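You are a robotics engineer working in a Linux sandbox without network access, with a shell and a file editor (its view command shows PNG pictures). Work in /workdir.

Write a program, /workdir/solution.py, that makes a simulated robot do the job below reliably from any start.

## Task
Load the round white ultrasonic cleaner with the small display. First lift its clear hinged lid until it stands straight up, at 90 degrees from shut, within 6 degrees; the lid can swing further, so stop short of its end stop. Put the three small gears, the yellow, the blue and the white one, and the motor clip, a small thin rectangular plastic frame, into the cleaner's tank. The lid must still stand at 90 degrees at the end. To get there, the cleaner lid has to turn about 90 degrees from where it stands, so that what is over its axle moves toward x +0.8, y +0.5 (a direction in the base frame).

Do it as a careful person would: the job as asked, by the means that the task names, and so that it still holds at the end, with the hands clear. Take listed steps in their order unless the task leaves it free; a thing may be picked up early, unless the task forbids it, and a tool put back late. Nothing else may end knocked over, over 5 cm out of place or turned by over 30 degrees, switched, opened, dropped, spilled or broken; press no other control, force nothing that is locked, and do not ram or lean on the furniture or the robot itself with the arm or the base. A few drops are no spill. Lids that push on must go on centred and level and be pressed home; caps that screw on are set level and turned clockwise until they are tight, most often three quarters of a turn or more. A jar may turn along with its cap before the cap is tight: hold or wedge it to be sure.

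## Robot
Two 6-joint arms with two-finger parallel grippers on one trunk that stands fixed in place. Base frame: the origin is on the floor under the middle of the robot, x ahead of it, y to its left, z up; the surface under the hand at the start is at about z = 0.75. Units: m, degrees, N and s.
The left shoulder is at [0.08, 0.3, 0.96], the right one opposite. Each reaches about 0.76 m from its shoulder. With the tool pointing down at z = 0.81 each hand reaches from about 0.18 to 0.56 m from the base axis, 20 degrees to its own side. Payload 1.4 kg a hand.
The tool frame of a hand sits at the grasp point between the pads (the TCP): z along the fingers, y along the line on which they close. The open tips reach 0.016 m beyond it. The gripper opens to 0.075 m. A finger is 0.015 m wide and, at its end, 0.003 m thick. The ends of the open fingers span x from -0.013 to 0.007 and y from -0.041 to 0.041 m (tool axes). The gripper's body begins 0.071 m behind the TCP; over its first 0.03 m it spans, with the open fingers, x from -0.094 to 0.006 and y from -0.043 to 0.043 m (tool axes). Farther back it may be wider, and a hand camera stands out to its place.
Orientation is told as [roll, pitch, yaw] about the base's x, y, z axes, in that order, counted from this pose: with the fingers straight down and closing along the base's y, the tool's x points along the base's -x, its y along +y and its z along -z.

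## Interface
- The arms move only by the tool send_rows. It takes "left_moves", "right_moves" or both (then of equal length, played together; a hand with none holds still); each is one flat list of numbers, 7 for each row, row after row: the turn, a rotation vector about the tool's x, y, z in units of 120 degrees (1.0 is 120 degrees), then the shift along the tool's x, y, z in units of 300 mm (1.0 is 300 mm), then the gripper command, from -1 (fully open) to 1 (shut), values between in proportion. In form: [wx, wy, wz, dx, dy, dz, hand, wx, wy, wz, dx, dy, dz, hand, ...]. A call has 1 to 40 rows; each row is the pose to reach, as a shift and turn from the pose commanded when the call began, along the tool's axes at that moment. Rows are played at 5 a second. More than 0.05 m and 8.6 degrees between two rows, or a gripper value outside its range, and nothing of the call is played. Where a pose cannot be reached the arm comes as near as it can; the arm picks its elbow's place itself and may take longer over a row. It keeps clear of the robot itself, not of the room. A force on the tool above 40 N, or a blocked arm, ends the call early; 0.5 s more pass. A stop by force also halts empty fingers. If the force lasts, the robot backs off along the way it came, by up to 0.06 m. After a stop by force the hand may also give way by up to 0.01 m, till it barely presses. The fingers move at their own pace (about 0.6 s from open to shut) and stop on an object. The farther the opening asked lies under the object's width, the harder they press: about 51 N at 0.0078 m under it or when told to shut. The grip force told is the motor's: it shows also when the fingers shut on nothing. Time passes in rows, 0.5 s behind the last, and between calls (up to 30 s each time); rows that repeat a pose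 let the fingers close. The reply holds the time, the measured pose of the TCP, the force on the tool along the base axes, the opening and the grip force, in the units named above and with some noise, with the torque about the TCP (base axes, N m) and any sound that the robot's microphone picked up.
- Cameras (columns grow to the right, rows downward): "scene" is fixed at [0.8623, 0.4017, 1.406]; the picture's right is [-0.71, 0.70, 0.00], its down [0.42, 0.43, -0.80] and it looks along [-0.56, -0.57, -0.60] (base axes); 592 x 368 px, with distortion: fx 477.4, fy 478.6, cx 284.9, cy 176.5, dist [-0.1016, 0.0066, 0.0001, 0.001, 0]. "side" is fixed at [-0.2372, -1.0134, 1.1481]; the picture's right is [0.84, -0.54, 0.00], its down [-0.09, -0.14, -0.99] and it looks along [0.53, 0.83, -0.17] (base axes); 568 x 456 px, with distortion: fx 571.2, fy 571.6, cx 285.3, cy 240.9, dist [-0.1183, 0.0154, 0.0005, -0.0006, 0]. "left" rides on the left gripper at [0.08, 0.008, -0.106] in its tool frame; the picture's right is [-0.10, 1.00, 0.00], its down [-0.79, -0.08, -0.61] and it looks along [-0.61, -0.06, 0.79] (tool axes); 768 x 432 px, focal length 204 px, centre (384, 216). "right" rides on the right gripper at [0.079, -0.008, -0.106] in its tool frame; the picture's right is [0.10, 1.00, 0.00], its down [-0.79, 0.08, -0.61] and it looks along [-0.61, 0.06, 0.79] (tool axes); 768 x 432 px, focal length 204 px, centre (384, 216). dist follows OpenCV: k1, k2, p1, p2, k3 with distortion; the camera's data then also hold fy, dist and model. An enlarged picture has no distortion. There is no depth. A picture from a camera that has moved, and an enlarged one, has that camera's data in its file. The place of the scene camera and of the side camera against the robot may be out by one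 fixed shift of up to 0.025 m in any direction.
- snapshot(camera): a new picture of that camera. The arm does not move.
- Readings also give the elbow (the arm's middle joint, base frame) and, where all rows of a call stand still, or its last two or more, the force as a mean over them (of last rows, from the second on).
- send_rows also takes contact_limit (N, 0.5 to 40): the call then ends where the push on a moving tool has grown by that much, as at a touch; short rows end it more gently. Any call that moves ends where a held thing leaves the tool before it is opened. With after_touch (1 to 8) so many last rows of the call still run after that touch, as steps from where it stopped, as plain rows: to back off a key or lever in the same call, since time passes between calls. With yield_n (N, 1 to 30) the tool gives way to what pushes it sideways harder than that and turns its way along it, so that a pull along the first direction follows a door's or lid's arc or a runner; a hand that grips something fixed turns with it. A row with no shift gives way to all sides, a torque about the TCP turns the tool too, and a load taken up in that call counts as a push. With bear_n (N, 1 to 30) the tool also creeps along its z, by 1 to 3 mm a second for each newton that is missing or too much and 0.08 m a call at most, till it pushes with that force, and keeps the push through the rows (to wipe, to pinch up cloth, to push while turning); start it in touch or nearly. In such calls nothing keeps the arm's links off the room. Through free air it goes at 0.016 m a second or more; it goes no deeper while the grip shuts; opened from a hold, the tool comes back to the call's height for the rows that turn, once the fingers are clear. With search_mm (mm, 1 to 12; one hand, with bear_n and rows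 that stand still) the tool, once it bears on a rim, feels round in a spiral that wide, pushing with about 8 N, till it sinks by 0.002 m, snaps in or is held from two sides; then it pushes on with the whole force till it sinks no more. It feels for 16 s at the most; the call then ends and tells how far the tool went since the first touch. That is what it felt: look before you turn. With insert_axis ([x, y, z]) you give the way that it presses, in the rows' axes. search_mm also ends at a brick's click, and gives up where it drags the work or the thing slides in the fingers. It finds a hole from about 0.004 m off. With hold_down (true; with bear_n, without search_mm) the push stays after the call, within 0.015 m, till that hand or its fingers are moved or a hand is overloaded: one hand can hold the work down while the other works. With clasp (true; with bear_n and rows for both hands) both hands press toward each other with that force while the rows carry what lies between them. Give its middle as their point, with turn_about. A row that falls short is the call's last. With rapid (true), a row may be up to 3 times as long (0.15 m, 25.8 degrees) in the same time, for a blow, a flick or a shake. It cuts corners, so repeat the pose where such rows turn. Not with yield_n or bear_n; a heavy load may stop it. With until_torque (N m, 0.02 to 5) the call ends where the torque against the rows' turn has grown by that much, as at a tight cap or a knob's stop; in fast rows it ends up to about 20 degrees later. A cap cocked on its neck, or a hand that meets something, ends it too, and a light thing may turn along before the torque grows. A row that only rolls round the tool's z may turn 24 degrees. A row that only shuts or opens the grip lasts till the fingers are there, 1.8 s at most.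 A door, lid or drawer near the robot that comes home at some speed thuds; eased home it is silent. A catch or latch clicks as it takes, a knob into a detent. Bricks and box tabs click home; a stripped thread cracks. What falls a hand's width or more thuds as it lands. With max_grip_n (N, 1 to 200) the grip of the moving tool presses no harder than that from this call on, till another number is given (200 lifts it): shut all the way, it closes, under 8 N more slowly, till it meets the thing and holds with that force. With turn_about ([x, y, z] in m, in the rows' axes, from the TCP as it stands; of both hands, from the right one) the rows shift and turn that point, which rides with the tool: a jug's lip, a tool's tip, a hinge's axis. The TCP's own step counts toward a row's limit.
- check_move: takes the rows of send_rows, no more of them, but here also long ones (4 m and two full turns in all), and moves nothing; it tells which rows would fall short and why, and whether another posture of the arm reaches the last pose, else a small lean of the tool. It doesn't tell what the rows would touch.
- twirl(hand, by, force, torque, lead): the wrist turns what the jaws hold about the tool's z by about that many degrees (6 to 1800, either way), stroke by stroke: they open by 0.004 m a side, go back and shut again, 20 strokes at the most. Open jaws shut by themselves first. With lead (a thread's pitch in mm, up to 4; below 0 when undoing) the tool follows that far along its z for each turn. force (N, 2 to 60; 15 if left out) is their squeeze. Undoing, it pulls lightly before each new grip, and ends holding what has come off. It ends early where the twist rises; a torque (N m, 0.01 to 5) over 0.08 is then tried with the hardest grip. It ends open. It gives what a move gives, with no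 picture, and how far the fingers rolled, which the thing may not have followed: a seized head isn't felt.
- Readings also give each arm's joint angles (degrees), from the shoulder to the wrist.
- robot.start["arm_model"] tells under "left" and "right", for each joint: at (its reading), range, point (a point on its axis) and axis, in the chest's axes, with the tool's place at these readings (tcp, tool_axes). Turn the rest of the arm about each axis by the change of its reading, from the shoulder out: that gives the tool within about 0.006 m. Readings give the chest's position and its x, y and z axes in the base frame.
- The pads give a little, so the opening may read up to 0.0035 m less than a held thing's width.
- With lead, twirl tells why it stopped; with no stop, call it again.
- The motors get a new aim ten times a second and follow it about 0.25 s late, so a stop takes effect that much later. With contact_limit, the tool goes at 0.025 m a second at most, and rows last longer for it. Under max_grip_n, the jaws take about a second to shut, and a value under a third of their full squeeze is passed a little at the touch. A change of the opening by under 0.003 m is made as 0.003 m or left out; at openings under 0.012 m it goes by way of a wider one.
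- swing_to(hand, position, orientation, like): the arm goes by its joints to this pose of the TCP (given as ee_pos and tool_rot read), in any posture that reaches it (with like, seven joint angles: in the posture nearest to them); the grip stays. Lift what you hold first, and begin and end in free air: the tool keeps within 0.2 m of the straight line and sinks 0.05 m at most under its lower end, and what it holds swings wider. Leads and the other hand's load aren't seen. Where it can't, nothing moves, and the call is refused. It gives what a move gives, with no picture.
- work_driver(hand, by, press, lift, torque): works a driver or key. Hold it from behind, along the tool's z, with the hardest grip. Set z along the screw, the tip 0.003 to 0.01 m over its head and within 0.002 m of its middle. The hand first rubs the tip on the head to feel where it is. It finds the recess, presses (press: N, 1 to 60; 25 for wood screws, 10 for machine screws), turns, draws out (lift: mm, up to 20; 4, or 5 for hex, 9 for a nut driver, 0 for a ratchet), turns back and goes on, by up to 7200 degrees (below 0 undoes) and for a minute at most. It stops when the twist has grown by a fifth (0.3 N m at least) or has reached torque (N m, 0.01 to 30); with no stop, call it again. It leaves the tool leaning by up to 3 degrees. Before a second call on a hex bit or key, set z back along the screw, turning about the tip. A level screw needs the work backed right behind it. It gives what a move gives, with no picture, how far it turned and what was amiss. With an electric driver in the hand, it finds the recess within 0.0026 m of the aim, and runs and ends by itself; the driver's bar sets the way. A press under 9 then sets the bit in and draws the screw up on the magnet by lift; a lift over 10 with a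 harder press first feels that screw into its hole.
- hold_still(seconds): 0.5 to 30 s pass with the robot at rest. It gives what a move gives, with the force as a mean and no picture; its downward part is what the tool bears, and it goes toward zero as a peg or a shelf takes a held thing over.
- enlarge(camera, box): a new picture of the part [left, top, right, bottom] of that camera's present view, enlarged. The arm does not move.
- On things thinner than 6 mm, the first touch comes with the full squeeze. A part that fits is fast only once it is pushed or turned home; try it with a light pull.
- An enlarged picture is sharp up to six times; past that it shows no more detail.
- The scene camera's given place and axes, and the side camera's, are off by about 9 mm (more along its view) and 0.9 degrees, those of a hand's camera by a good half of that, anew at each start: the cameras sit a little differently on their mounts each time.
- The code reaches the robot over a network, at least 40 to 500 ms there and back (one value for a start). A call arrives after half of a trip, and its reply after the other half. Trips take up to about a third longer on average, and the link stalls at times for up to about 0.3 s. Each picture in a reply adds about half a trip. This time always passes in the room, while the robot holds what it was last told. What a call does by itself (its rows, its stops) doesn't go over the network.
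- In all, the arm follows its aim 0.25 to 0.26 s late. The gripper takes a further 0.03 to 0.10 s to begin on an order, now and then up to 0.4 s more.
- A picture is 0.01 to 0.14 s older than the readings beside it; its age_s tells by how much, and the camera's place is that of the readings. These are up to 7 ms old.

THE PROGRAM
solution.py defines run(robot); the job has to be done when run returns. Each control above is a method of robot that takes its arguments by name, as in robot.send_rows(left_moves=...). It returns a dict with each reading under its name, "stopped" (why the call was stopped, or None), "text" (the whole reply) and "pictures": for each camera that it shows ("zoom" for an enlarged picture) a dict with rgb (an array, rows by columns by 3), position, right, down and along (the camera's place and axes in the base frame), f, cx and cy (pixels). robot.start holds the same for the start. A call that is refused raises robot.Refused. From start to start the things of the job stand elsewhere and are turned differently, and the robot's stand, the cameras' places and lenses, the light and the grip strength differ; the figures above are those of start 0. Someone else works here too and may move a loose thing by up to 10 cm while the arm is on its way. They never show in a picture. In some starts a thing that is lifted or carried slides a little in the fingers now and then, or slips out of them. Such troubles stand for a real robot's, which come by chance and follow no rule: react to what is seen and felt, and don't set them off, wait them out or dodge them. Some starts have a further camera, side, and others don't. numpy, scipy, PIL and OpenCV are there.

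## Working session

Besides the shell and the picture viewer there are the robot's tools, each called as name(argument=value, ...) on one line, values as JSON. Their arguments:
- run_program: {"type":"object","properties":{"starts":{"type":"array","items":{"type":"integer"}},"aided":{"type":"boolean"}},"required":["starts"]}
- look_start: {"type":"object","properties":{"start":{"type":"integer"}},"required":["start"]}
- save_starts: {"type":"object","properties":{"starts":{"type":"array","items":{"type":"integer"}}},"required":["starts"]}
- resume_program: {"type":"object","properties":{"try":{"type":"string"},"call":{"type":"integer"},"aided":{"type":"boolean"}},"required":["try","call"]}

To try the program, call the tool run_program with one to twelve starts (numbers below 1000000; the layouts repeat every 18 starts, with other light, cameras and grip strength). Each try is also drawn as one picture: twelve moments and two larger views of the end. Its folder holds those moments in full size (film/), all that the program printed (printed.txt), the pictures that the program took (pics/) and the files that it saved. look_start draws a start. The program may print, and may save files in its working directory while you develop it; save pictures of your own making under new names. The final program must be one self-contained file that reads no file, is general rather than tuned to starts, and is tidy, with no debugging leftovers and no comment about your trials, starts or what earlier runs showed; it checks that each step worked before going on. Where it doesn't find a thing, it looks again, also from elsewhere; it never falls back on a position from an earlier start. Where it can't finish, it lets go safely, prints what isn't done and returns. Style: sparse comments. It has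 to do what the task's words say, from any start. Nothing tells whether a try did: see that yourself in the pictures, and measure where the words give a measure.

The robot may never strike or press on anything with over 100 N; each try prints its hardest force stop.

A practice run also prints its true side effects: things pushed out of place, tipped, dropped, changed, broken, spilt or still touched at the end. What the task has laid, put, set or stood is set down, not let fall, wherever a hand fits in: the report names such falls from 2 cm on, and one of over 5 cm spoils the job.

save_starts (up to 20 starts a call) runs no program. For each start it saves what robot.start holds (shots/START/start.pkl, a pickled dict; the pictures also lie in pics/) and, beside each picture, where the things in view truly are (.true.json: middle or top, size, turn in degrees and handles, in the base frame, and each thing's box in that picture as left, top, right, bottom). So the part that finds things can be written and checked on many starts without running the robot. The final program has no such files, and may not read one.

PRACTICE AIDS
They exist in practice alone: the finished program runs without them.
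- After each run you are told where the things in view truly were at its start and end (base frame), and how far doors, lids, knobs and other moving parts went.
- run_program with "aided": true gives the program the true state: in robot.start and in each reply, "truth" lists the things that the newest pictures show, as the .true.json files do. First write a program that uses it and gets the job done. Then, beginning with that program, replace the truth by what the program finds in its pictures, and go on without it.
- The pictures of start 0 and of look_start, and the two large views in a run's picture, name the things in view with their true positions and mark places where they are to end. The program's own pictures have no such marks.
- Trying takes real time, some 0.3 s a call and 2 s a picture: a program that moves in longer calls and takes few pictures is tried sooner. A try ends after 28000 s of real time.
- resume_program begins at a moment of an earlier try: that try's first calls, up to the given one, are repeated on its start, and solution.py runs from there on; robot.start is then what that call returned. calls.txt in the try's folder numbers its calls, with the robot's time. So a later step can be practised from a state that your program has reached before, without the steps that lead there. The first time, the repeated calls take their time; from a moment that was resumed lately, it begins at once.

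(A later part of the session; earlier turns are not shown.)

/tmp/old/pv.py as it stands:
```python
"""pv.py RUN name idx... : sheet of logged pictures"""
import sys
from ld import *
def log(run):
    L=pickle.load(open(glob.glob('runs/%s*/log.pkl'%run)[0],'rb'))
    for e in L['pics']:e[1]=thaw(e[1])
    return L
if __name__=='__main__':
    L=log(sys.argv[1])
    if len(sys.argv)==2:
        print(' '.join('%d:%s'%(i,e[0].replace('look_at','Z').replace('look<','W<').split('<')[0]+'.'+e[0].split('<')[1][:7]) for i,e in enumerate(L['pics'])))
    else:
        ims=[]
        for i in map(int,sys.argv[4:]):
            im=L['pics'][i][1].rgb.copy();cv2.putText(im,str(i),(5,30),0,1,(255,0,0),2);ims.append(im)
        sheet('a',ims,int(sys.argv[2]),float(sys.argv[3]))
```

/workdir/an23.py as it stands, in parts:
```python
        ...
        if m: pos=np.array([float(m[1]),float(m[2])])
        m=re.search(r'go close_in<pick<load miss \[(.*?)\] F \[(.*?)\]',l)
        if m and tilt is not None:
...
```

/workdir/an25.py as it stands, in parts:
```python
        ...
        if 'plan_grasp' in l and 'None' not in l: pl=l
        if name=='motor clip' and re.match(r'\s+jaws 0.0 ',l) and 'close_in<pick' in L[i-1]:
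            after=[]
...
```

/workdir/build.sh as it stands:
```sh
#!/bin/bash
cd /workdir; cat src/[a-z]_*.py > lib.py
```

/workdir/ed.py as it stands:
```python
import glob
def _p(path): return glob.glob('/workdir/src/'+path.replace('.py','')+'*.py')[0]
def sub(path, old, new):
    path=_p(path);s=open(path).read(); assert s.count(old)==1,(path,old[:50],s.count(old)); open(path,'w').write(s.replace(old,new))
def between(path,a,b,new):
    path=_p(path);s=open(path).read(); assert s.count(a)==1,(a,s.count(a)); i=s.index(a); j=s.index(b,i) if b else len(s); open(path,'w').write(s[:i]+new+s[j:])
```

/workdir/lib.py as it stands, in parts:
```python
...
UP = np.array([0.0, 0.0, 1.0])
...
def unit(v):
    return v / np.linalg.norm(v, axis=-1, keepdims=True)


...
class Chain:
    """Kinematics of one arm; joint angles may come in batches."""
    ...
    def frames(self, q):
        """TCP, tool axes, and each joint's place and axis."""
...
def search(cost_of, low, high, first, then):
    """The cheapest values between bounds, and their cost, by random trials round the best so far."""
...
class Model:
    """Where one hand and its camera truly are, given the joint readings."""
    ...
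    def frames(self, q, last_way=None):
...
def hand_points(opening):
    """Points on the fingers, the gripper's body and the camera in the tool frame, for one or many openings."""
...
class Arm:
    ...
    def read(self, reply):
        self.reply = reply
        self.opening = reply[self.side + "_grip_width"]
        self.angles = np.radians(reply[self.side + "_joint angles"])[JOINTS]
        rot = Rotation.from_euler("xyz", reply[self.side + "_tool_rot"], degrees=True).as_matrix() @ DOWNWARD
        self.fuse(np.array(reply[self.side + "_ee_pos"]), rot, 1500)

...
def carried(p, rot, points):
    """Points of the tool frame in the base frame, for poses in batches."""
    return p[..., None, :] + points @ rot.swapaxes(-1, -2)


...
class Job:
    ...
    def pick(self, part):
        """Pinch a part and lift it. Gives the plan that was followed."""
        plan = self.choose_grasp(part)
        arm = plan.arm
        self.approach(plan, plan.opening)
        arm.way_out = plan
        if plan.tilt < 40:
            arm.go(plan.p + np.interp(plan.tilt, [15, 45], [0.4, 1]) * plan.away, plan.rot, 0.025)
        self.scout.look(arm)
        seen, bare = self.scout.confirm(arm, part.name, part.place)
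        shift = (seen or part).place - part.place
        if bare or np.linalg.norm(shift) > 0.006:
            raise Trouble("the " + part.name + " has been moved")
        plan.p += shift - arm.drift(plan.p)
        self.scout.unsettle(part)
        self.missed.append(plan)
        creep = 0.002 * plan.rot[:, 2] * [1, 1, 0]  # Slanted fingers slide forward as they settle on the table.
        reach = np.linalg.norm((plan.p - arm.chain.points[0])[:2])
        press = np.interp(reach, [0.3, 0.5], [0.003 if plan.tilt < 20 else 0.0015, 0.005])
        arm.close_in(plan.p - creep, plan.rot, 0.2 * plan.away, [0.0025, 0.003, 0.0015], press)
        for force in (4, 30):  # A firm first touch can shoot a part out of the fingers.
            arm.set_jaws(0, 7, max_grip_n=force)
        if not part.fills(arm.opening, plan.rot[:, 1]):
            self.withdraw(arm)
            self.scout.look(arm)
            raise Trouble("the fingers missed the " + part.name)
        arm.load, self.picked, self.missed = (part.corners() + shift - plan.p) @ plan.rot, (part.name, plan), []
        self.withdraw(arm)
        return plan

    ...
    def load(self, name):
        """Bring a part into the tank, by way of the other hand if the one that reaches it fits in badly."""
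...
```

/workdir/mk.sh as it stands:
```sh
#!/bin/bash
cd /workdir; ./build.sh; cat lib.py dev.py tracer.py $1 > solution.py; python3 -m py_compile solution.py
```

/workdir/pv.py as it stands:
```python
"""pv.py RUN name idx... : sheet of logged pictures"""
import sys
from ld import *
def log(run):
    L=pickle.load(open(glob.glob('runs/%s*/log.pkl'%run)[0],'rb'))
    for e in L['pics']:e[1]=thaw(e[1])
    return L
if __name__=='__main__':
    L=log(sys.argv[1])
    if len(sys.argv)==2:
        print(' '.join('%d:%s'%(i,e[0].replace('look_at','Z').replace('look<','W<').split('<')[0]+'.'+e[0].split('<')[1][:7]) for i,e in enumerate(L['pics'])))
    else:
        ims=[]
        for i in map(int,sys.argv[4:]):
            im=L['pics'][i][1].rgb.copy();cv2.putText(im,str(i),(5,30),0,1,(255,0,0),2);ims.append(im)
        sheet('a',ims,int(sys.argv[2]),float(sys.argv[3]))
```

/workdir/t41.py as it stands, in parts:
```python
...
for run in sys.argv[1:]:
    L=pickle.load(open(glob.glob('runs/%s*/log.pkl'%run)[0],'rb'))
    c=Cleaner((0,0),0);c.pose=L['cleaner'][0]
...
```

```bash
cd /workdir && python3 - <<'E'
import pickle,glob,numpy as np
from lib import *
np.set_printoptions(precision=1,suppress=True,linewidth=200)
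st=pickle.load(open(sorted(glob.glob('shots/*/start.pkl'))[0],'rb'))
ch=Chain(st['arm_model']['right'],np.array(st['chest position']),np.array(st['chest axes']))
for run,t0,t1 in (('035_start217',325,340),('035_start231',170,192),('035_start213',200,222)):
  print(run)
  L=pickle.load(open('runs/%s/log.pkl'%run,'rb'))
  m=Model(ch);m.errors=L['errors'][0]
  for mv in L['moves']:
    if t0<mv[6]<t1:
        side,cal,q0,a0,aims,q1,t,op,F,n=mv
        print(cal,t,len(aims),'F',F,'end',m.frames(q1)[0]*1000,np.degrees(q1),'lag',np.degrees(aims[-1]-q1),'op',op)
        if len(aims)>18:
            for i,a in list(enumerate(aims))[-9:]:
                p,rot,j,ax=m.frames(a)
                pts=carried(p,rot,hand_points(op))
                print('   ',i+1,p*1000,'low %.1f'%(pts[:,2].min()*1000),'cam',(p+rot@[0.091,0,-0.103])*1000,np.degrees(a))
E
grep "STOP" runs/035_start217/trace.txt; python3 pv.py 035_start217 2 0.9 38 39 41 43
```

```text
035_start217
send<follow<follow 327.3 15 F [2.3, 1.6, -0.3] end [ 411.  -251.4  858.5] [  3.7   2.4 142.1  -5.1  79.7 -13.6] lag [-0.2 -0.7  0.3 -0.4 -0.4 -0.4] op 0.0521
send<follow<follow 336.8 24 F [-1.1, 0.2, -0.1] end [ 445.3 -239.2  766.6] [  5.6  27.9 139.2 -27.8  81.1 -12.3] lag [ 0.5  2.3 -0.7 -2.2  0.6  0.5] op 0.0521
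    16 [ 439.6 -240.8  787.4] low 771.1 cam [ 311.7 -290.3  796.2] [  5.5  22.3 140.6 -24.   81.2 -12.2]
    17 [ 441.4 -240.1  782.7] low 766.4 cam [ 313.5 -289.6  791.5] [  5.6  23.6 140.3 -25.1  81.3 -12.2]
    18 [ 443.1 -239.4  778.1] low 761.7 cam [ 315.2 -288.9  786.8] [  5.7  25.  140.  -26.1  81.4 -12.1]
    19 [ 444.9 -238.7  773.4] low 757.1 cam [ 316.9 -288.2  782.1] [  5.8  26.3 139.7 -27.1  81.5 -12. ]
    20 [ 446.5 -238.   768.7] low 752.4 cam [ 318.6 -287.5  777.3] [  5.9  27.6 139.3 -28.1  81.5 -12. ]
    21 [ 448.3 -237.3  764. ] low 747.7 cam [ 320.4 -286.9  772.7] [  6.   28.9 138.9 -29.   81.6 -11.9]
    22 [ 449.4 -236.9  760.9] low 744.6 cam [ 321.5 -286.4  769.5] [  6.1  29.8 138.7 -29.7  81.6 -11.9]
    23 [ 450.  -236.6  759.4] low 743.0 cam [ 322.1 -286.2  767.9] [  6.1  30.2 138.5 -30.   81.7 -11.8]
    24 [ 450.  -236.6  759.4] low 743.0 cam [ 322.1 -286.2  767.9] [  6.1  30.2 138.5 -30.   81.7 -11.8]
send<follow<follow 339.4 8 F [-0.6, 1.2, -3.6] end [ 411.5 -248.2  860. ] [  4.3   2.2 142.   -5.1  80.  -13.1] lag [-0.5 -0.3 -0.5  0.  -0.5 -0.5] op 0.0521
035_start231
send<follow<follow 174.8 24 F [-9.2, -1.0, 13.2] end [ 384.6 -268.6  766.5] [ 13.4  20.8 145.4 -17.4 114.5  31.5] lag [-0.6  1.7 -0.3 -2.2 -0.7 -0.6] op 0.0319
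    16 [ 374.4 -266.7  786. ] low 769.1 cam [ 251.5 -209.3  808.3] [ 14.1  14.4 146.5 -11.5 114.4  32.1]
    17 [ 376.  -267.3  781.6] low 764.6 cam [ 253.1 -209.9  803.7] [ 13.9  15.8 146.4 -12.9 114.3  31.9]
    18 [ 378.  -267.8  777.3] low 760.4 cam [ 255.1 -210.5  799.3] [ 13.7  17.1 146.3 -14.3 114.2  31.7]
    19 [ 381.4 -268.   773.7] low 756.8 cam [ 258.3 -210.7  795.2] [ 13.4  18.5 145.9 -15.6 114.   31.5]
    20 [ 385.  -268.2  770.2] low 753.4 cam [ 261.8 -210.9  791.1] [ 13.2  19.8 145.5 -17.  113.9  31.3]
    21 [ 387.5 -268.6  766.1] low 749.3 cam [ 264.3 -211.3  786.7] [ 13.   21.2 145.2 -18.3 113.8  31.1]
    22 [ 388.4 -269.   762.9] low 746.1 cam [ 265.2 -211.8  783.6] [ 12.9  22.1 145.1 -19.2 113.8  31. ]
    23 [ 388.8 -269.3  761.3] low 744.5 cam [ 265.6 -212.   782. ] [ 12.8  22.6 145.1 -19.6 113.7  30.9]
    24 [ 388.8 -269.3  761.3] low 744.5 cam [ 265.6 -212.   782. ] [ 12.8  22.6 145.1 -19.6 113.7  30.9]
send<follow<follow 176.4 5 F [2.1, 0.7, -1.8] end [ 380.4 -268.7  782.8] [ 13.4  15.9 146.3 -13.9 114.2  31.6] lag [-0.1 -0.6 -0.   0.8 -0.1  0.2] op 0.0319
send<follow<follow 178.7 8 F [-7.7, -0.1, 10.6] end [ 385.9 -270.9  766.3] [ 12.7  20.9 145.5 -18.1 113.7  31. ] lag [-0.3  1.8 -0.7 -1.5 -0.1 -0.3] op 0.0319
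send<set_jaws<pick 179.7 2 F [0.1, 1.5, 0.4] end [ 385.7 -270.9  766.8] [ 12.7  20.8 145.6 -18.  113.7  30.9] lag [-0.   0.2 -0.1 -0.1  0.   0. ] op 0.0319
send<set_jaws<pick 183.4 7 F [1.5, 0.2, -0.3] end [ 385.7 -270.7  766.8] [ 12.7  20.8 145.6 -18.  113.7  31. ] lag [-0.   0.2 -0.  -0.1  0.  -0. ] op 0.0
send<set_jaws<pick 184.4 2 F [0.5, 0.3, -2.1] end [ 385.6 -269.9  766.9] [ 12.8  20.7 145.6 -18.  113.7  31. ] lag [-0.1  0.  -0.  -0.   0.  -0. ] op 0.0
send<set_jaws<pick 186.5 7 F [1.4, 0.8, -1.3] end [ 385.6 -270.   766.8] [ 12.8  20.7 145.6 -18.  113.7  31. ] lag [-0.1  0.  -0.  -0.   0.  -0. ] op 0.0
send<set_jaws<withdraw 187.6 2 F [0.8, -0.2, 0.0] end [ 385.5 -269.8  766.8] [ 12.9  20.7 145.6 -18.  113.7  31. ] lag [-0. -0.  0. -0. -0. -0.] op 0.0
send<set_jaws<withdraw 189.2 4 F [-0.5, 0.1, 0.3] end [ 385.5 -269.8  766.8] [ 12.9  20.7 145.6 -18.  113.7  31. ] lag [-0. -0.  0. -0. -0. -0.] op 0.0319
send<follow<follow 191.5 8 F [1.1, -0.5, -2.5] end [ 357.1 -254.6  861.2] [ 17.8  -4.2 142.9  11.2 116.5  35.6] lag [ 0.1 -0.5 -0.2  0.   0.4  0.2] op 0.0319
035_start213
send<follow<follow 207.2 20 F [-6.8, 0.5, 10.1] end [ 385.7 -271.5  767.1] [  8.8  20.  144.  -15.3 102.9  18.3] lag [-0.2  1.8 -0.5 -1.6 -0.1 -0. ] op 0.032
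    12 [ 374.9 -270.6  785.3] low 768.1 cam [ 245.3 -240.3  819.9] [  9.2  14.1 145.   -9.5 103.   18.9]
    13 [ 377.1 -270.9  781.3] low 764.1 cam [ 247.5 -240.6  815.6] [  9.1  15.4 144.8 -10.7 103.   18.8]
    14 [ 379.7 -271.1  777.5] low 760.3 cam [ 250.  -240.7  811.3] [  9.   16.7 144.6 -12.  103.   18.7]
    15 [ 383.5 -271.1  774.3] low 757.1 cam [ 253.6 -240.7  807.4] [  8.9  17.9 144.2 -13.3 102.9  18.6]
    16 [ 387.  -271.2  770.9] low 753.7 cam [ 256.9 -240.8  803.2] [  8.7  19.2 143.8 -14.5 102.9  18.5]
    17 [ 388.4 -271.6  766.4] low 749.2 cam [ 258.4 -241.2  798.7] [  8.6  20.5 143.7 -15.7 102.9  18.4]
    18 [ 389.3 -271.9  763.3] low 746.2 cam [ 259.2 -241.4  795.6] [  8.6  21.4 143.6 -16.5 102.9  18.3]
    19 [ 389.8 -272.   761.8] low 744.6 cam [ 259.7 -241.5  794.1] [  8.5  21.8 143.5 -16.9 102.8  18.3]
    20 [ 389.8 -272.   761.8] low 744.6 cam [ 259.7 -241.5  794.1] [  8.5  21.8 143.5 -16.9 102.8  18.3]
send<set_jaws<pick 208.5 2 F [-0.3, 0.4, 0.4] end [ 385.6 -270.8  767.4] [  8.9  19.9 144.  -15.2 103.   18.4] lag [-0.2  0.1 -0.  -0.1 -0.1 -0.1] op 0.032
send<set_jaws<pick 211.9 7 F [-0.2, 0.6, -1.0] end [ 385.8 -270.8  767.5] [  8.9  19.9 144.  -15.2 102.9  18.4] lag [-0.1  0.1 -0.  -0.1  0.  -0.1] op 0.0147
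send<set_jaws<pick 213.3 2 F [-0.1, -1.0, 0.2] end [ 385.6 -270.6  767.5] [  8.9  19.9 144.  -15.2 102.9  18.4] lag [-0. -0.  0. -0.  0.  0.] op 0.0147
send<set_jaws<pick 214.8 7 F [0.1, 0.8, 2.1] end [ 385.7 -270.1  767.5] [  9.   19.9 144.  -15.2 102.9  18.4] lag [-0.1  0.  -0.   0.   0.   0. ] op 0.0
send<set_jaws<withdraw 216.2 2 F [-0.6, 0.0, 0.7] end [ 385.7 -270.3  767.6] [  8.9  19.9 144.  -15.2 102.9  18.4] lag [ 0.  0. -0. -0. -0. -0.] op 0.0
send<set_jaws<withdraw 218.2 4 F [-0.3, 1.3, 0.7] end [ 385.8 -270.5  767.6] [  8.9  19.9 144.  -15.2 102.9  18.4] lag [ 0.1  0.   0.  -0.   0.  -0. ] op 0.032
send<follow<follow 220.8 8 F [0.4, -1.8, -3.1] end [ 358.9 -264.2  861. ] [ 11.5  -4.5 142.   11.2 104.8  20.7] lag [-0.1 -0.3 -0.7  0.4  0.   0.2] op 0.032
  STOP stopped in row 23 (right hand): the force on the tool passed its limit at 40 N (the readin [-1.1, 0.2, -0.1]
```

View /workdir/v/a.png

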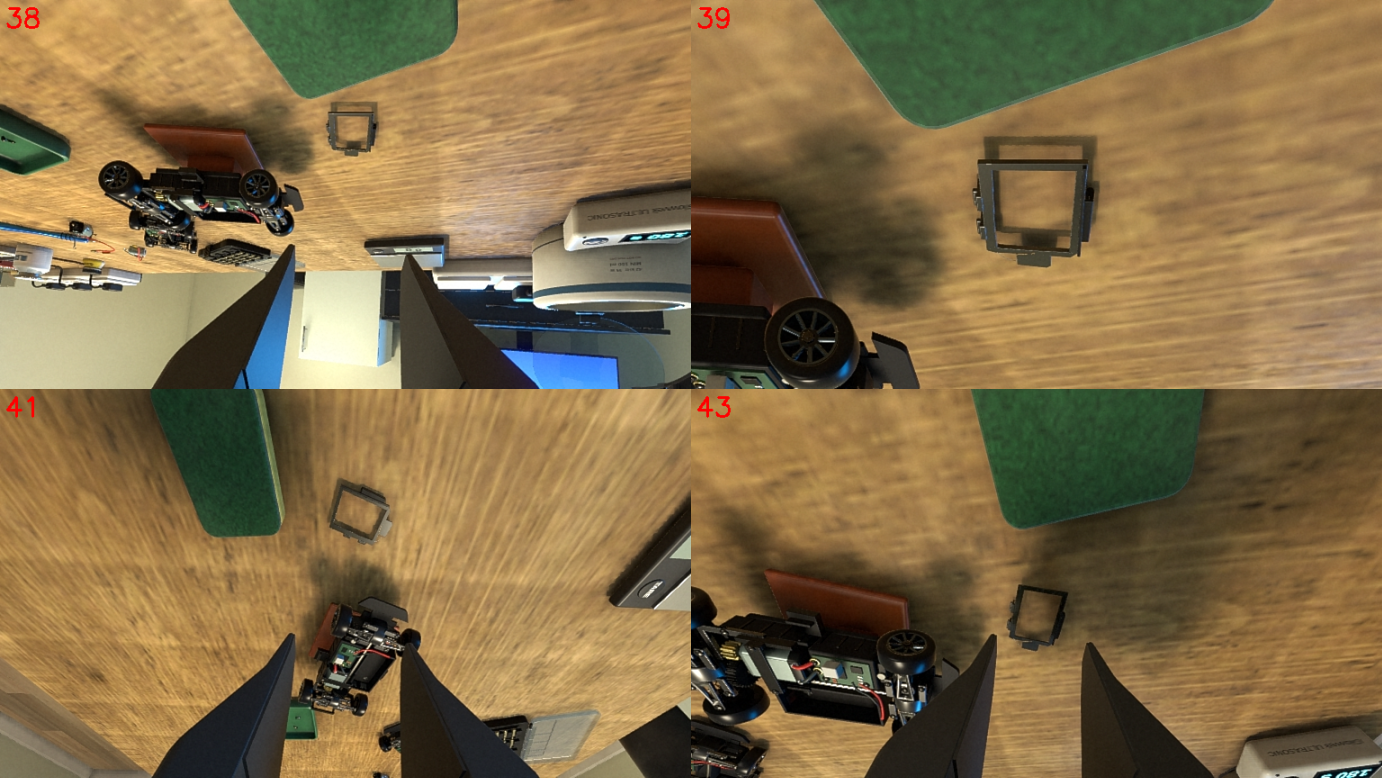

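```bash
cd /workdir && cat > an35.py <<'E'
import pickle,glob,re,sys,numpy as np
from lib import *
np.set_printoptions(precision=1,suppress=True,linewidth=200)
st=pickle.load(open(sorted(glob.glob('shots/*/start.pkl'))[0],'rb'))
chs={s:Chain(st['arm_model'][s],np.array(st['chest position']),np.array(st['chest axes'])) for s in('right','left')}
out=[]
for d in sorted(sum((glob.glob('runs/%s*/log.pkl'%a) for a in sys.argv[1:]),[])):
    L=pickle.load(open(d,'rb'));T=open(d.replace('log.pkl','trace.txt')).read().split('\n');M=L['moves']
    for i,mv in enumerate(M):
        if mv[1].endswith('set_jaws<pick') and not M[i-1][1].endswith('set_jaws<pick'):
            j=i
            while j+1<len(M) and M[j+1][1].endswith('set_jaws<pick'): j+=1
            ch=chs[mv[0]];p0,rot,_,_=ch.frames(mv[2]);p1=ch.frames(M[j][5])[0]
            tilt=np.degrees(np.arctan2(-rot[2,0],-rot[2,2]));h=unit(np.cross(rot[:,1],UP))
            l=[x for x in T[:mv[9]] if 'close_in<pick' in x][-1]
            miss=np.array(re.search(r'miss \[(.*?)\]',l)[1].split(),float);F=np.array(M[i-1][8])
            r=np.linalg.norm((p0-ch.points[0])[:2])
            if tilt>18: out.append((r,tilt,miss@h,(p1-p0)@h*1000,(p1-p0)[2]*1000,miss[2],F[2],M[j][7]*1000,d[5:17]))
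for o in sorted(out):
    if o[0]<0.52: print('r %.2f t %.0f short %.1f crept %.1f dz %.1f missz %.1f Fz %.1f w %.1f %s'%o)
a=np.array([o[:8] for o in out if o[0]>=0.52]);print(len(a),a.mean(0),a.std(0))
E
python3 an35.py 025 03
```

```text
r 0.32 t 39 short 3.4 crept -0.8 dz 0.5 missz -4.9 Fz 14.0 w 14.1 032_start177
r 0.32 t 34 short 2.0 crept -0.4 dz 0.4 missz -3.9 Fz 10.1 w 0.0 035_start213
r 0.32 t 39 short 2.5 crept -0.7 dz 0.5 missz -3.4 Fz 10.6 w 0.0 035_start231
r 0.33 t 34 short 2.0 crept 0.2 dz 0.6 missz -4.7 Fz 11.0 w 14.1 034_start213
r 0.34 t 44 short 2.0 crept 0.1 dz 0.4 missz -3.6 Fz 12.2 w 14.1 035_start213
r 0.39 t 26 short 2.4 crept -0.5 dz 0.3 missz -5.7 Fz 7.6 w 31.4 031_start109
r 0.39 t 27 short 1.8 crept -0.1 dz 0.4 missz -5.6 Fz 7.3 w 31.3 032_start181
r 0.43 t 40 short 2.0 crept -0.4 dz 0.7 missz -5.9 Fz 6.5 w 34.8 035_start218
51 [ 0.6 34.2 -0.3  0.5  1.5 -6.7  3.1 15.5] [ 0.  11.6  1.3  1.1  1.3  0.4  0.8  7. ]
```

```bash
cd /workdir && python3 - <<'E'
from ed import *
sub('i_job','''        creep = 0.002 * plan.rot[:, 2] * [1, 1, 0]  # Slanted fingers slide forward as they settle on the table.
        reach = np.linalg.norm((plan.p - arm.chain.points[0])[:2])
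        press = np.interp(reach, [0.3, 0.5], [0.003 if plan.tilt < 20 else 0.0015, 0.005])
''','''        # Slanted fingers stick where they meet the table near the shoulder, and slide forward farther out.
        reach = np.linalg.norm((plan.p - arm.chain.points[0])[:2])
        creep = np.interp(reach, [0.42, 0.52], [-0.002, 0.002]) * plan.rot[:, 2] * [1, 1, 0]
        press = np.interp(reach, [0.33, 0.5], [0.003 if plan.tilt < 20 else 0.0003, 0.005])
''')
E
./build.sh && diff lib.py final_033.py; ./mk.sh
```

```text
651c651
<             self.go(p + bias - press * UP, rot, 0.005 if press else 0.008)
---
>             self.go(p + bias - press * UP, rot, 0.008)
1760,1763c1760,1761
<         # Slanted fingers stick where they meet the table near the shoulder, and slide forward farther out.
<         reach = np.linalg.norm((plan.p - arm.chain.points[0])[:2])
<         creep = np.interp(reach, [0.42, 0.52], [-0.002, 0.002]) * plan.rot[:, 2] * [1, 1, 0]
<         press = np.interp(reach, [0.33, 0.5], [0.003 if plan.tilt < 20 else 0.0003, 0.005])
---
>         creep = 0.002 * plan.rot[:, 2] * [1, 1, 0]  # Slanted fingers slide forward as they settle on the table.
>         press = np.interp(np.linalg.norm((plan.p - arm.chain.points[0])[:2]), [0.3, 0.5], [0.003, 0.005])
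```

run_program(starts=[213,231,249,217,235])

```text
start 213: the program ran to its end; ended at 403 s after 136 calls; force stops 0; side effects: none; picture: runs/036_start213/film.png
truly, at the start (base frame, m): cleaner lid middle [0.417, 0.045, 0.842], turned to -0.0 degrees (shut 0.0, open 105.0); spur gear middle [0.404, -0.214, 0.753], turned -168.0 degrees; ultrasonic cleaner middle [0.406, 0.032, 0.794], turned -41.0 degrees; spur gear middle [0.388, -0.275, 0.753], turned 22.0 degrees; spur gear middle [0.535, -0.154, 0.753], turned -167.0 degrees; motor clip middle [0.244, -0.19, 0.753], turned -93.0 degrees; car power switch middle [0.432, -0.314, 0.8], slid to 0.0 (shut 0.0, open 0.008); running chassis front left wheel middle [0.409, -0.292, 0.79], turned to 0.0 degrees (shut 0.0, open 360.0); running chassis middle [0.456, -0.321, 0.791], turned 25.0 degrees; running chassis front right wheel middle [0.463, -0.267, 0.79], turned to 0.0 degrees (shut 0.0, open 360.0); running chassis drive gear middle [0.466, -0.342, 0.791], turned to 0.0 degrees (shut 0.0, open 360.0); running chassis rear left wheel middle [0.449, -0.377, 0.79], turned to 0.0 degrees (shut 0.0, open 360.0); pit stand middle [0.456, -0.322, 0.765], turned 25.0 degrees; running chassis rear right wheel middle [0.503, -0.352, 0.79], turned to 0.0 degrees (shut 0.0, open 360.0); sponge middle [0.301, -0.279, 0.762]; ultrasonic cleaner plug middle [0.513, 0.159, 0.793], turned -45.0 degrees
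truly, at the end (base frame, m): cleaner lid middle [0.463, 0.099, 0.91], turned to 90.4 degrees (shut 0.0, open 105.0); spur gear middle [0.425, 0.064, 0.787], turned 148.0 degrees; ultrasonic cleaner middle [0.406, 0.032, 0.794], turned -41.0 degrees; spur gear middle [0.427, 0.051, 0.789], turned 18.0 degrees; spur gear middle [0.441, 0.043, 0.787], turned 160.0 degrees; motor clip middle [0.426, 0.057, 0.788], turned 60.0 degrees; car power switch middle [0.432, -0.314, 0.8], slid to 0.0 (shut 0.0, open 0.008); running chassis front left wheel middle [0.409, -0.292, 0.79], turned to 0.0 degrees (shut 0.0, open 360.0); running chassis middle [0.456, -0.321, 0.791], turned 25.0 degrees; running chassis front right wheel middle [0.463, -0.267, 0.79], turned to 0.0 degrees (shut 0.0, open 360.0); running chassis drive gear middle [0.466, -0.342, 0.791], turned to 0.0 degrees (shut 0.0, open 360.0); running chassis pinion gear middle [0.459, -0.355, 0.79], turned to 0.0 degrees (shut 0.0, open 360.0); running chassis rear left wheel middle [0.449, -0.377, 0.79], turned to 0.0 degrees (shut 0.0, open 360.0); pit stand middle [0.456, -0.322, 0.765], turned 25.0 degrees; running chassis rear right wheel middle [0.503, -0.352, 0.79], turned to 0.0 degrees (shut 0.0, open 360.0); sponge middle [0.301, -0.279, 0.762]
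truly, parts that move: cleaner lid turns from 0 (shut) to 105 (open) degrees: -0 at the start, -0 to 90.4 on the way, 90.4 at the end; car power switch slides from 0 (shut) to 8 (open) mm: 0 at the start, 0 to 0 on the way, 0 at the end; running chassis front left wheel turns from 0 (shut) to 360 (open) degrees: 0 at the start, 0 to 0 on the way, 0 at the end; running chassis front right wheel turns from 0 (shut) to 360 (open) degrees: 0 at the start, 0 to 0 on the way, 0 at the end; running chassis drive gear turns from 0 (shut) to 360 (open) degrees: 0 at the start, 0 to 0 on the way, 0 at the end; running chassis rear left wheel turns from 0 (shut) to 360 (open) degrees: 0 at the start, 0 to 0 on the way, 0 at the end; running chassis rear right wheel turns from 0 (shut) to 360 (open) degrees: 0 at the start, 0 to 0 on the way, 0 at the end; running chassis pinion gear turns from 0 (shut) to 360 (open) degrees: 0 at the start, 0 to 0 on the way, 0 at the end
clock 402 cpu 123 pics 45 mb 449 ['KIN right 90.0', 'LID 89.0 true None', 'LID 89.5 true None']

start 231: the program ran to its end; ended at 361 s after 140 calls; force stops 0; side effects: none; picture: runs/036_start231/film.png
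truly, at the start (base frame, m): cleaner lid middle [0.417, 0.045, 0.842], turned to -0.0 degrees (shut 0.0, open 105.0); spur gear middle [0.404, -0.214, 0.753], turned -168.0 degrees; ultrasonic cleaner middle [0.406, 0.032, 0.794], turned -41.0 degrees; spur gear middle [0.388, -0.275, 0.753], turned 22.0 degrees; spur gear middle [0.535, -0.154, 0.753], turned -167.0 degrees; motor clip middle [0.244, -0.19, 0.753], turned -93.0 degrees; car power switch middle [0.432, -0.314, 0.8], slid to 0.0 (shut 0.0, open 0.008); running chassis front left wheel middle [0.409, -0.292, 0.79], turned to 0.0 degrees (shut 0.0, open 360.0); running chassis middle [0.456, -0.321, 0.791], turned 25.0 degrees; running chassis front right wheel middle [0.463, -0.267, 0.79], turned to 0.0 degrees (shut 0.0, open 360.0); running chassis drive gear middle [0.466, -0.342, 0.791], turned to 0.0 degrees (shut 0.0, open 360.0); running chassis pinion gear middle [0.459, -0.355, 0.79], turned to 0.0 degrees (shut 0.0, open 360.0); running chassis rear left wheel middle [0.449, -0.377, 0.79], turned to 0.0 degrees (shut 0.0, open 360.0); pit stand middle [0.456, -0.322, 0.765], turned 25.0 degrees; running chassis rear right wheel middle [0.503, -0.352, 0.79], turned to 0.0 degrees (shut 0.0, open 360.0); sponge middle [0.301, -0.279, 0.762]
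truly, at the end (base frame, m): cleaner lid middle [0.463, 0.098, 0.91], turned to 89.7 degrees (shut 0.0, open 105.0); spur gear middle [0.423, 0.06, 0.787], turned 154.0 degrees; ultrasonic cleaner middle [0.406, 0.032, 0.794], turned -41.0 degrees; spur gear middle [0.414, 0.005, 0.787], turned 26.0 degrees; spur gear middle [0.445, 0.059, 0.787], turned 147.0 degrees; motor clip middle [0.434, 0.056, 0.789], turned 47.0 degrees; car power switch middle [0.432, -0.314, 0.8], slid to 0.0 (shut 0.0, open 0.008); running chassis front left wheel middle [0.409, -0.292, 0.79], turned to 0.0 degrees (shut 0.0, open 360.0); running chassis middle [0.456, -0.321, 0.791], turned 25.0 degrees; running chassis front right wheel middle [0.463, -0.267, 0.79], turned to 0.0 degrees (shut 0.0, open 360.0); running chassis drive gear middle [0.466, -0.342, 0.791], turned to 0.0 degrees (shut 0.0, open 360.0); running chassis pinion gear middle [0.459, -0.355, 0.79], turned to 0.0 degrees (shut 0.0, open 360.0); running chassis rear left wheel middle [0.449, -0.377, 0.79], turned to 0.0 degrees (shut 0.0, open 360.0); pit stand middle [0.456, -0.322, 0.765], turned 25.0 degrees; running chassis rear right wheel middle [0.503, -0.352, 0.79], turned to 0.0 degrees (shut 0.0, open 360.0); sponge middle [0.301, -0.279, 0.762]
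truly, parts that move: cleaner lid turns from 0 (shut) to 105 (open) degrees: -0 at the start, -0 to 89.7 on the way, 89.7 at the end; car power switch slides from 0 (shut) to 8 (open) mm: 0 at the start, 0 to 0 on the way, 0 at the end; running chassis front left wheel turns from 0 (shut) to 360 (open) degrees: 0 at the start, 0 to 0 on the way, 0 at the end; running chassis front right wheel turns from 0 (shut) to 360 (open) degrees: 0 at the start, 0 to 0 on the way, 0 at the end; running chassis drive gear turns from 0 (shut) to 360 (open) degrees: 0 at the start, 0 to 0 on the way, 0 at the end; running chassis pinion gear turns from 0 (shut) to 360 (open) degrees: 0 at the start, 0 to 0 on the way, 0 at the end; running chassis rear left wheel turns from 0 (shut) to 360 (open) degrees: 0 at the start, 0 to 0 on the way, 0 at the end; running chassis rear right wheel turns from 0 (shut) to 360 (open) degrees: 0 at the start, 0 to 0 on the way, 0 at the end
clock 361 cpu 123 pics 46 mb 454 ['KIN right 89.2', 'LID 88.5 true None', 'LID 88.0 true None']

start 249: the program ran to its end; ended at 368 s after 150 calls; force stops 0; side effects: none; picture: runs/036_start249/film.png
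truly, at the start (base frame, m): cleaner lid middle [0.417, 0.045, 0.842], turned to -0.0 degrees (shut 0.0, open 105.0); spur gear middle [0.404, -0.214, 0.753], turned -168.0 degrees; ultrasonic cleaner middle [0.406, 0.032, 0.794], turned -41.0 degrees; spur gear middle [0.388, -0.275, 0.753], turned 22.0 degrees; spur gear middle [0.535, -0.154, 0.753], turned -167.0 degrees; motor clip middle [0.244, -0.19, 0.753], turned -93.0 degrees; car power switch middle [0.432, -0.314, 0.8], slid to 0.0 (shut 0.0, open 0.008); running chassis front left wheel middle [0.409, -0.292, 0.79], turned to 0.0 degrees (shut 0.0, open 360.0); running chassis middle [0.456, -0.321, 0.791], turned 25.0 degrees; running chassis front right wheel middle [0.463, -0.267, 0.79], turned to 0.0 degrees (shut 0.0, open 360.0); running chassis drive gear middle [0.466, -0.342, 0.791], turned to 0.0 degrees (shut 0.0, open 360.0); running chassis pinion gear middle [0.459, -0.355, 0.79], turned to 0.0 degrees (shut 0.0, open 360.0); running chassis rear left wheel middle [0.449, -0.377, 0.79], turned to 0.0 degrees (shut 0.0, open 360.0); pit stand middle [0.456, -0.322, 0.765], turned 25.0 degrees; running chassis rear right wheel middle [0.503, -0.352, 0.79], turned to 0.0 degrees (shut 0.0, open 360.0); sponge middle [0.301, -0.279, 0.762]
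truly, at the end (base frame, m): cleaner lid middle [0.464, 0.099, 0.91], turned to 91.0 degrees (shut 0.0, open 105.0); spur gear middle [0.429, 0.059, 0.787], turned 151.0 degrees; ultrasonic cleaner middle [0.406, 0.032, 0.794], turned -41.0 degrees; spur gear middle [0.408, 0.062, 0.787], turned 161.0 degrees; spur gear middle [0.453, 0.048, 0.787], turned 159.0 degrees; motor clip middle [0.426, 0.06, 0.789], turned 45.0 degrees; car power switch middle [0.432, -0.314, 0.8], slid to 0.0 (shut 0.0, open 0.008); running chassis front left wheel middle [0.409, -0.292, 0.79], turned to 0.0 degrees (shut 0.0, open 360.0); running chassis middle [0.456, -0.321, 0.791], turned 25.0 degrees; running chassis front right wheel middle [0.463, -0.267, 0.79], turned to 0.0 degrees (shut 0.0, open 360.0); running chassis drive gear middle [0.466, -0.342, 0.791], turned to 0.0 degrees (shut 0.0, open 360.0); running chassis pinion gear middle [0.459, -0.355, 0.79], turned to 0.0 degrees (shut 0.0, open 360.0); running chassis rear left wheel middle [0.449, -0.377, 0.79], turned to 0.0 degrees (shut 0.0, open 360.0); pit stand middle [0.456, -0.322, 0.765], turned 25.0 degrees; running chassis rear right wheel middle [0.503, -0.352, 0.79], turned to 0.0 degrees (shut 0.0, open 360.0); sponge middle [0.301, -0.279, 0.762]
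truly, parts that move: cleaner lid turns from 0 (shut) to 105 (open) degrees: -0 at the start, -0 to 91 on the way, 91 at the end; car power switch slides from 0 (shut) to 8 (open) mm: 0 at the start, 0 to 0 on the way, 0 at the end; running chassis front left wheel turns from 0 (shut) to 360 (open) degrees: 0 at the start, 0 to 0 on the way, 0 at the end; running chassis front right wheel turns from 0 (shut) to 360 (open) degrees: 0 at the start, 0 to 0 on the way, 0 at the end; running chassis drive gear turns from 0 (shut) to 360 (open) degrees: 0 at the start, 0 to 0 on the way, 0 at the end; running chassis pinion gear turns from 0 (shut) to 360 (open) degrees: 0 at the start, 0 to 0 on the way, 0 at the end; running chassis rear left wheel turns from 0 (shut) to 360 (open) degrees: 0 at the start, 0 to 0 on the way, 0 at the end; running chassis rear right wheel turns from 0 (shut) to 360 (open) degrees: 0 at the start, 0 to 0 on the way, 0 at the end
clock 368 cpu 127 pics 51 mb 470 ['KIN right 90.0', 'LID 89.5 true None', 'white gear has been moved pick<load<fetc', 'LID 90.5 true None']

start 217: the program ran to its end; ended at 416 s after 141 calls; force stops 0; side effects: none; picture: runs/036_start217/film.png
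truly, at the start (base frame, m): cleaner lid middle [0.448, 0.08, 0.842], turned to -0.0 degrees (shut 0.0, open 105.0); spur gear middle [0.602, -0.134, 0.753], turned -150.0 degrees; ultrasonic cleaner middle [0.439, 0.066, 0.794], turned -35.0 degrees; spur gear middle [0.409, -0.153, 0.753], turned -167.0 degrees; spur gear middle [0.532, -0.216, 0.753], turned -43.0 degrees; motor clip middle [0.447, -0.242, 0.753], turned 117.0 degrees; sponge middle [0.371, -0.279, 0.762]; running chassis front left wheel middle [0.48, -0.292, 0.79], turned to 0.0 degrees (shut 0.0, open 360.0); car power switch middle [0.502, -0.314, 0.8], slid to 0.0 (shut 0.0, open 0.008); running chassis middle [0.527, -0.321, 0.791], turned 25.0 degrees; running chassis front right wheel middle [0.534, -0.267, 0.79], turned to 0.0 degrees (shut 0.0, open 360.0); running chassis pinion gear middle [0.53, -0.355, 0.79], turned to 0.0 degrees (shut 0.0, open 360.0); running chassis rear left wheel middle [0.52, -0.377, 0.79], turned to 0.0 degrees (shut 0.0, open 360.0); running chassis drive gear middle [0.537, -0.342, 0.791], turned to 0.0 degrees (shut 0.0, open 360.0); pit stand middle [0.527, -0.322, 0.765], turned 25.0 degrees; running chassis rear right wheel middle [0.574, -0.352, 0.79], turned to 0.0 degrees (shut 0.0, open 360.0)
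truly, at the end (base frame, m): cleaner lid middle [0.488, 0.138, 0.91], turned to 89.5 degrees (shut 0.0, open 105.0); spur gear middle [0.46, 0.087, 0.788], turned 130.0 degrees; ultrasonic cleaner middle [0.438, 0.066, 0.794], turned -35.0 degrees; spur gear middle [0.451, 0.111, 0.788], turned 139.0 degrees; spur gear middle [0.474, 0.097, 0.788], turned 125.0 degrees; motor clip middle [0.468, 0.092, 0.787], turned 84.0 degrees; sponge middle [0.371, -0.279, 0.762]; running chassis front left wheel middle [0.48, -0.292, 0.79], turned to 0.0 degrees (shut 0.0, open 360.0); car power switch middle [0.502, -0.314, 0.8], slid to 0.0 (shut 0.0, open 0.008); running chassis middle [0.527, -0.321, 0.791], turned 25.0 degrees; running chassis front right wheel middle [0.534, -0.267, 0.79], turned to 0.0 degrees (shut 0.0, open 360.0); running chassis rear left wheel middle [0.52, -0.377, 0.79], turned to 0.0 degrees (shut 0.0, open 360.0); running chassis drive gear middle [0.537, -0.342, 0.791], turned to 0.0 degrees (shut 0.0, open 360.0); pit stand middle [0.527, -0.322, 0.765], turned 25.0 degrees; running chassis rear right wheel middle [0.574, -0.352, 0.79], turned to 0.0 degrees (shut 0.0, open 360.0); ultrasonic cleaner cord middle [0.528, 0.133, 0.779]
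truly, parts that move: cleaner lid turns from 0 (shut) to 105 (open) degrees: -0 at the start, -0 to 89.5 on the way, 89.5 at the end; running chassis front left wheel turns from 0 (shut) to 360 (open) degrees: 0 at the start, 0 to 0 on the way, 0 at the end; car power switch slides from 0 (shut) to 8 (open) mm: 0 at the start, 0 to 0 on the way, 0 at the end; running chassis front right wheel turns from 0 (shut) to 360 (open) degrees: 0 at the start, 0 to 0 on the way, 0 at the end; running chassis pinion gear turns from 0 (shut) to 360 (open) degrees: 0 at the start, 0 to 0 on the way, 0 at the end; running chassis rear left wheel turns from 0 (shut) to 360 (open) degrees: 0 at the start, 0 to 0 on the way, 0 at the end; running chassis drive gear turns from 0 (shut) to 360 (open) degrees: 0 at the start, 0 to 0 on the way, 0 at the end; running chassis rear right wheel turns from 0 (shut) to 360 (open) degrees: 0 at the start, 0 to 0 on the way, 0 at the end
clock 416 cpu 124 pics 45 mb 484 ['KIN right 89.1', 'LID 88.5 true None', 'LID 88.5 true None']

start 235: the program ran to its end; ended at 365 s after 144 calls; force stops 0; side effects: none; picture: runs/036_start235/film.png
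truly, at the start (base frame, m): cleaner lid middle [0.448, 0.08, 0.842], turned to -0.0 degrees (shut 0.0, open 105.0); spur gear middle [0.602, -0.134, 0.753], turned -150.0 degrees; ultrasonic cleaner middle [0.439, 0.066, 0.794], turned -35.0 degrees; spur gear middle [0.409, -0.153, 0.753], turned -167.0 degrees; spur gear middle [0.532, -0.216, 0.753], turned -43.0 degrees; motor clip middle [0.447, -0.242, 0.753], turned 117.0 degrees; sponge middle [0.371, -0.279, 0.762]; running chassis front left wheel middle [0.48, -0.292, 0.79], turned to 0.0 degrees (shut 0.0, open 360.0); car power switch middle [0.502, -0.314, 0.8], slid to 0.0 (shut 0.0, open 0.008); running chassis middle [0.527, -0.321, 0.791], turned 25.0 degrees; running chassis front right wheel middle [0.534, -0.267, 0.79], turned to 0.0 degrees (shut 0.0, open 360.0); running chassis rear left wheel middle [0.52, -0.377, 0.79], turned to 0.0 degrees (shut 0.0, open 360.0); running chassis drive gear middle [0.537, -0.342, 0.791], turned to 0.0 degrees (shut 0.0, open 360.0); pit stand middle [0.527, -0.322, 0.765], turned 25.0 degrees; running chassis rear right wheel middle [0.574, -0.352, 0.79], turned to 0.0 degrees (shut 0.0, open 360.0); ultrasonic cleaner cord middle [0.528, 0.133, 0.779]
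truly, at the end (base frame, m): cleaner lid middle [0.488, 0.138, 0.91], turned to 89.8 degrees (shut 0.0, open 105.0); spur gear middle [0.455, 0.092, 0.788], turned -129.0 degrees; ultrasonic cleaner middle [0.438, 0.066, 0.794], turned -35.0 degrees; spur gear middle [0.451, 0.11, 0.788], turned 137.0 degrees; spur gear middle [0.471, 0.102, 0.788], turned 107.0 degrees; motor clip middle [0.466, 0.09, 0.791], turned 67.0 degrees; sponge middle [0.371, -0.279, 0.762]; running chassis front left wheel middle [0.48, -0.292, 0.79], turned to 0.0 degrees (shut 0.0, open 360.0); car power switch middle [0.502, -0.314, 0.8], slid to 0.0 (shut 0.0, open 0.008); running chassis middle [0.527, -0.321, 0.791], turned 25.0 degrees; running chassis front right wheel middle [0.534, -0.267, 0.79], turned to 0.0 degrees (shut 0.0, open 360.0); running chassis rear left wheel middle [0.52, -0.377, 0.79], turned to 0.0 degrees (shut 0.0, open 360.0); running chassis drive gear middle [0.537, -0.342, 0.791], turned to 0.0 degrees (shut 0.0, open 360.0); pit stand middle [0.527, -0.322, 0.765], turned 25.0 degrees; running chassis rear right wheel middle [0.574, -0.352, 0.79], turned to 0.0 degrees (shut 0.0, open 360.0); ultrasonic cleaner cord middle [0.528, 0.133, 0.779]
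truly, parts that move: cleaner lid turns from 0 (shut) to 105 (open) degrees: -0 at the start, -0 to 89.8 on the way, 89.8 at the end; running chassis front left wheel turns from 0 (shut) to 360 (open) degrees: 0 at the start, 0 to 0 on the way, 0 at the end; car power switch slides from 0 (shut) to 8 (open) mm: 0 at the start, 0 to 0 on the way, 0 at the end; running chassis front right wheel turns from 0 (shut) to 360 (open) degrees: 0 at the start, 0 to 0 on the way, 0 at the end; running chassis rear left wheel turns from 0 (shut) to 360 (open) degrees: 0 at the start, 0 to 0 on the way, 0 at the end; running chassis drive gear turns from 0 (shut) to 360 (open) degrees: 0 at the start, 0 to 0 on the way, 0 at the end; running chassis rear right wheel turns from 0 (shut) to 360 (open) degrees: 0 at the start, 0 to 0 on the way, 0 at the end; running chassis pinion gear turns from 0 (shut) to 360 (open) degrees: 0 at the start, 0 to 0 on the way, 0 at the end
clock 364 cpu 116 pics 45 mb 452 ['KIN right 90.1', 'LID 89.0 true None', 'LID 89.0 true None']
```

```bash
cd /workdir && python3 an35.py 036; rm -rf src_036 && cp -r src src_036 && ./build.sh && cp lib.py solution.py && cp lib.py final_036.py && wc -l solution.py && awk 'length>125' solution.py | wc -l; grep -n "print(\|open(\|pickle\|truth" solution.py; python3 -m pyflakes solution.py 2>&1 | head; ls runs | sed 's/.*start//' | sort -n | uniq | awk '$1>=250' | head
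```

```text
r 0.33 t 39 short 1.8 crept -0.5 dz 0.3 missz -1.7 Fz 6.5 w 14.1 036_start213
r 0.33 t 39 short 2.0 crept 0.3 dz 0.5 missz -1.8 Fz 7.6 w 14.1 036_start231
r 0.33 t 39 short 0.4 crept -0.1 dz 0.6 missz -2.0 Fz 7.5 w 14.0 036_start249
r 0.39 t 21 short 2.8 crept -0.7 dz 0.2 missz -4.5 Fz 4.7 w 31.3 036_start235
3 [ 0.6 34.5 -0.2  0.4  0.5 -6.7  2.9 15.9] [ 0.  12.1  0.7  0.2  0.1  0.1  0.6  0.5]
1894 solution.py
0
1894:        print(f"Not done: {step} ({trouble})")
python3.13: No module named pyflakes
```

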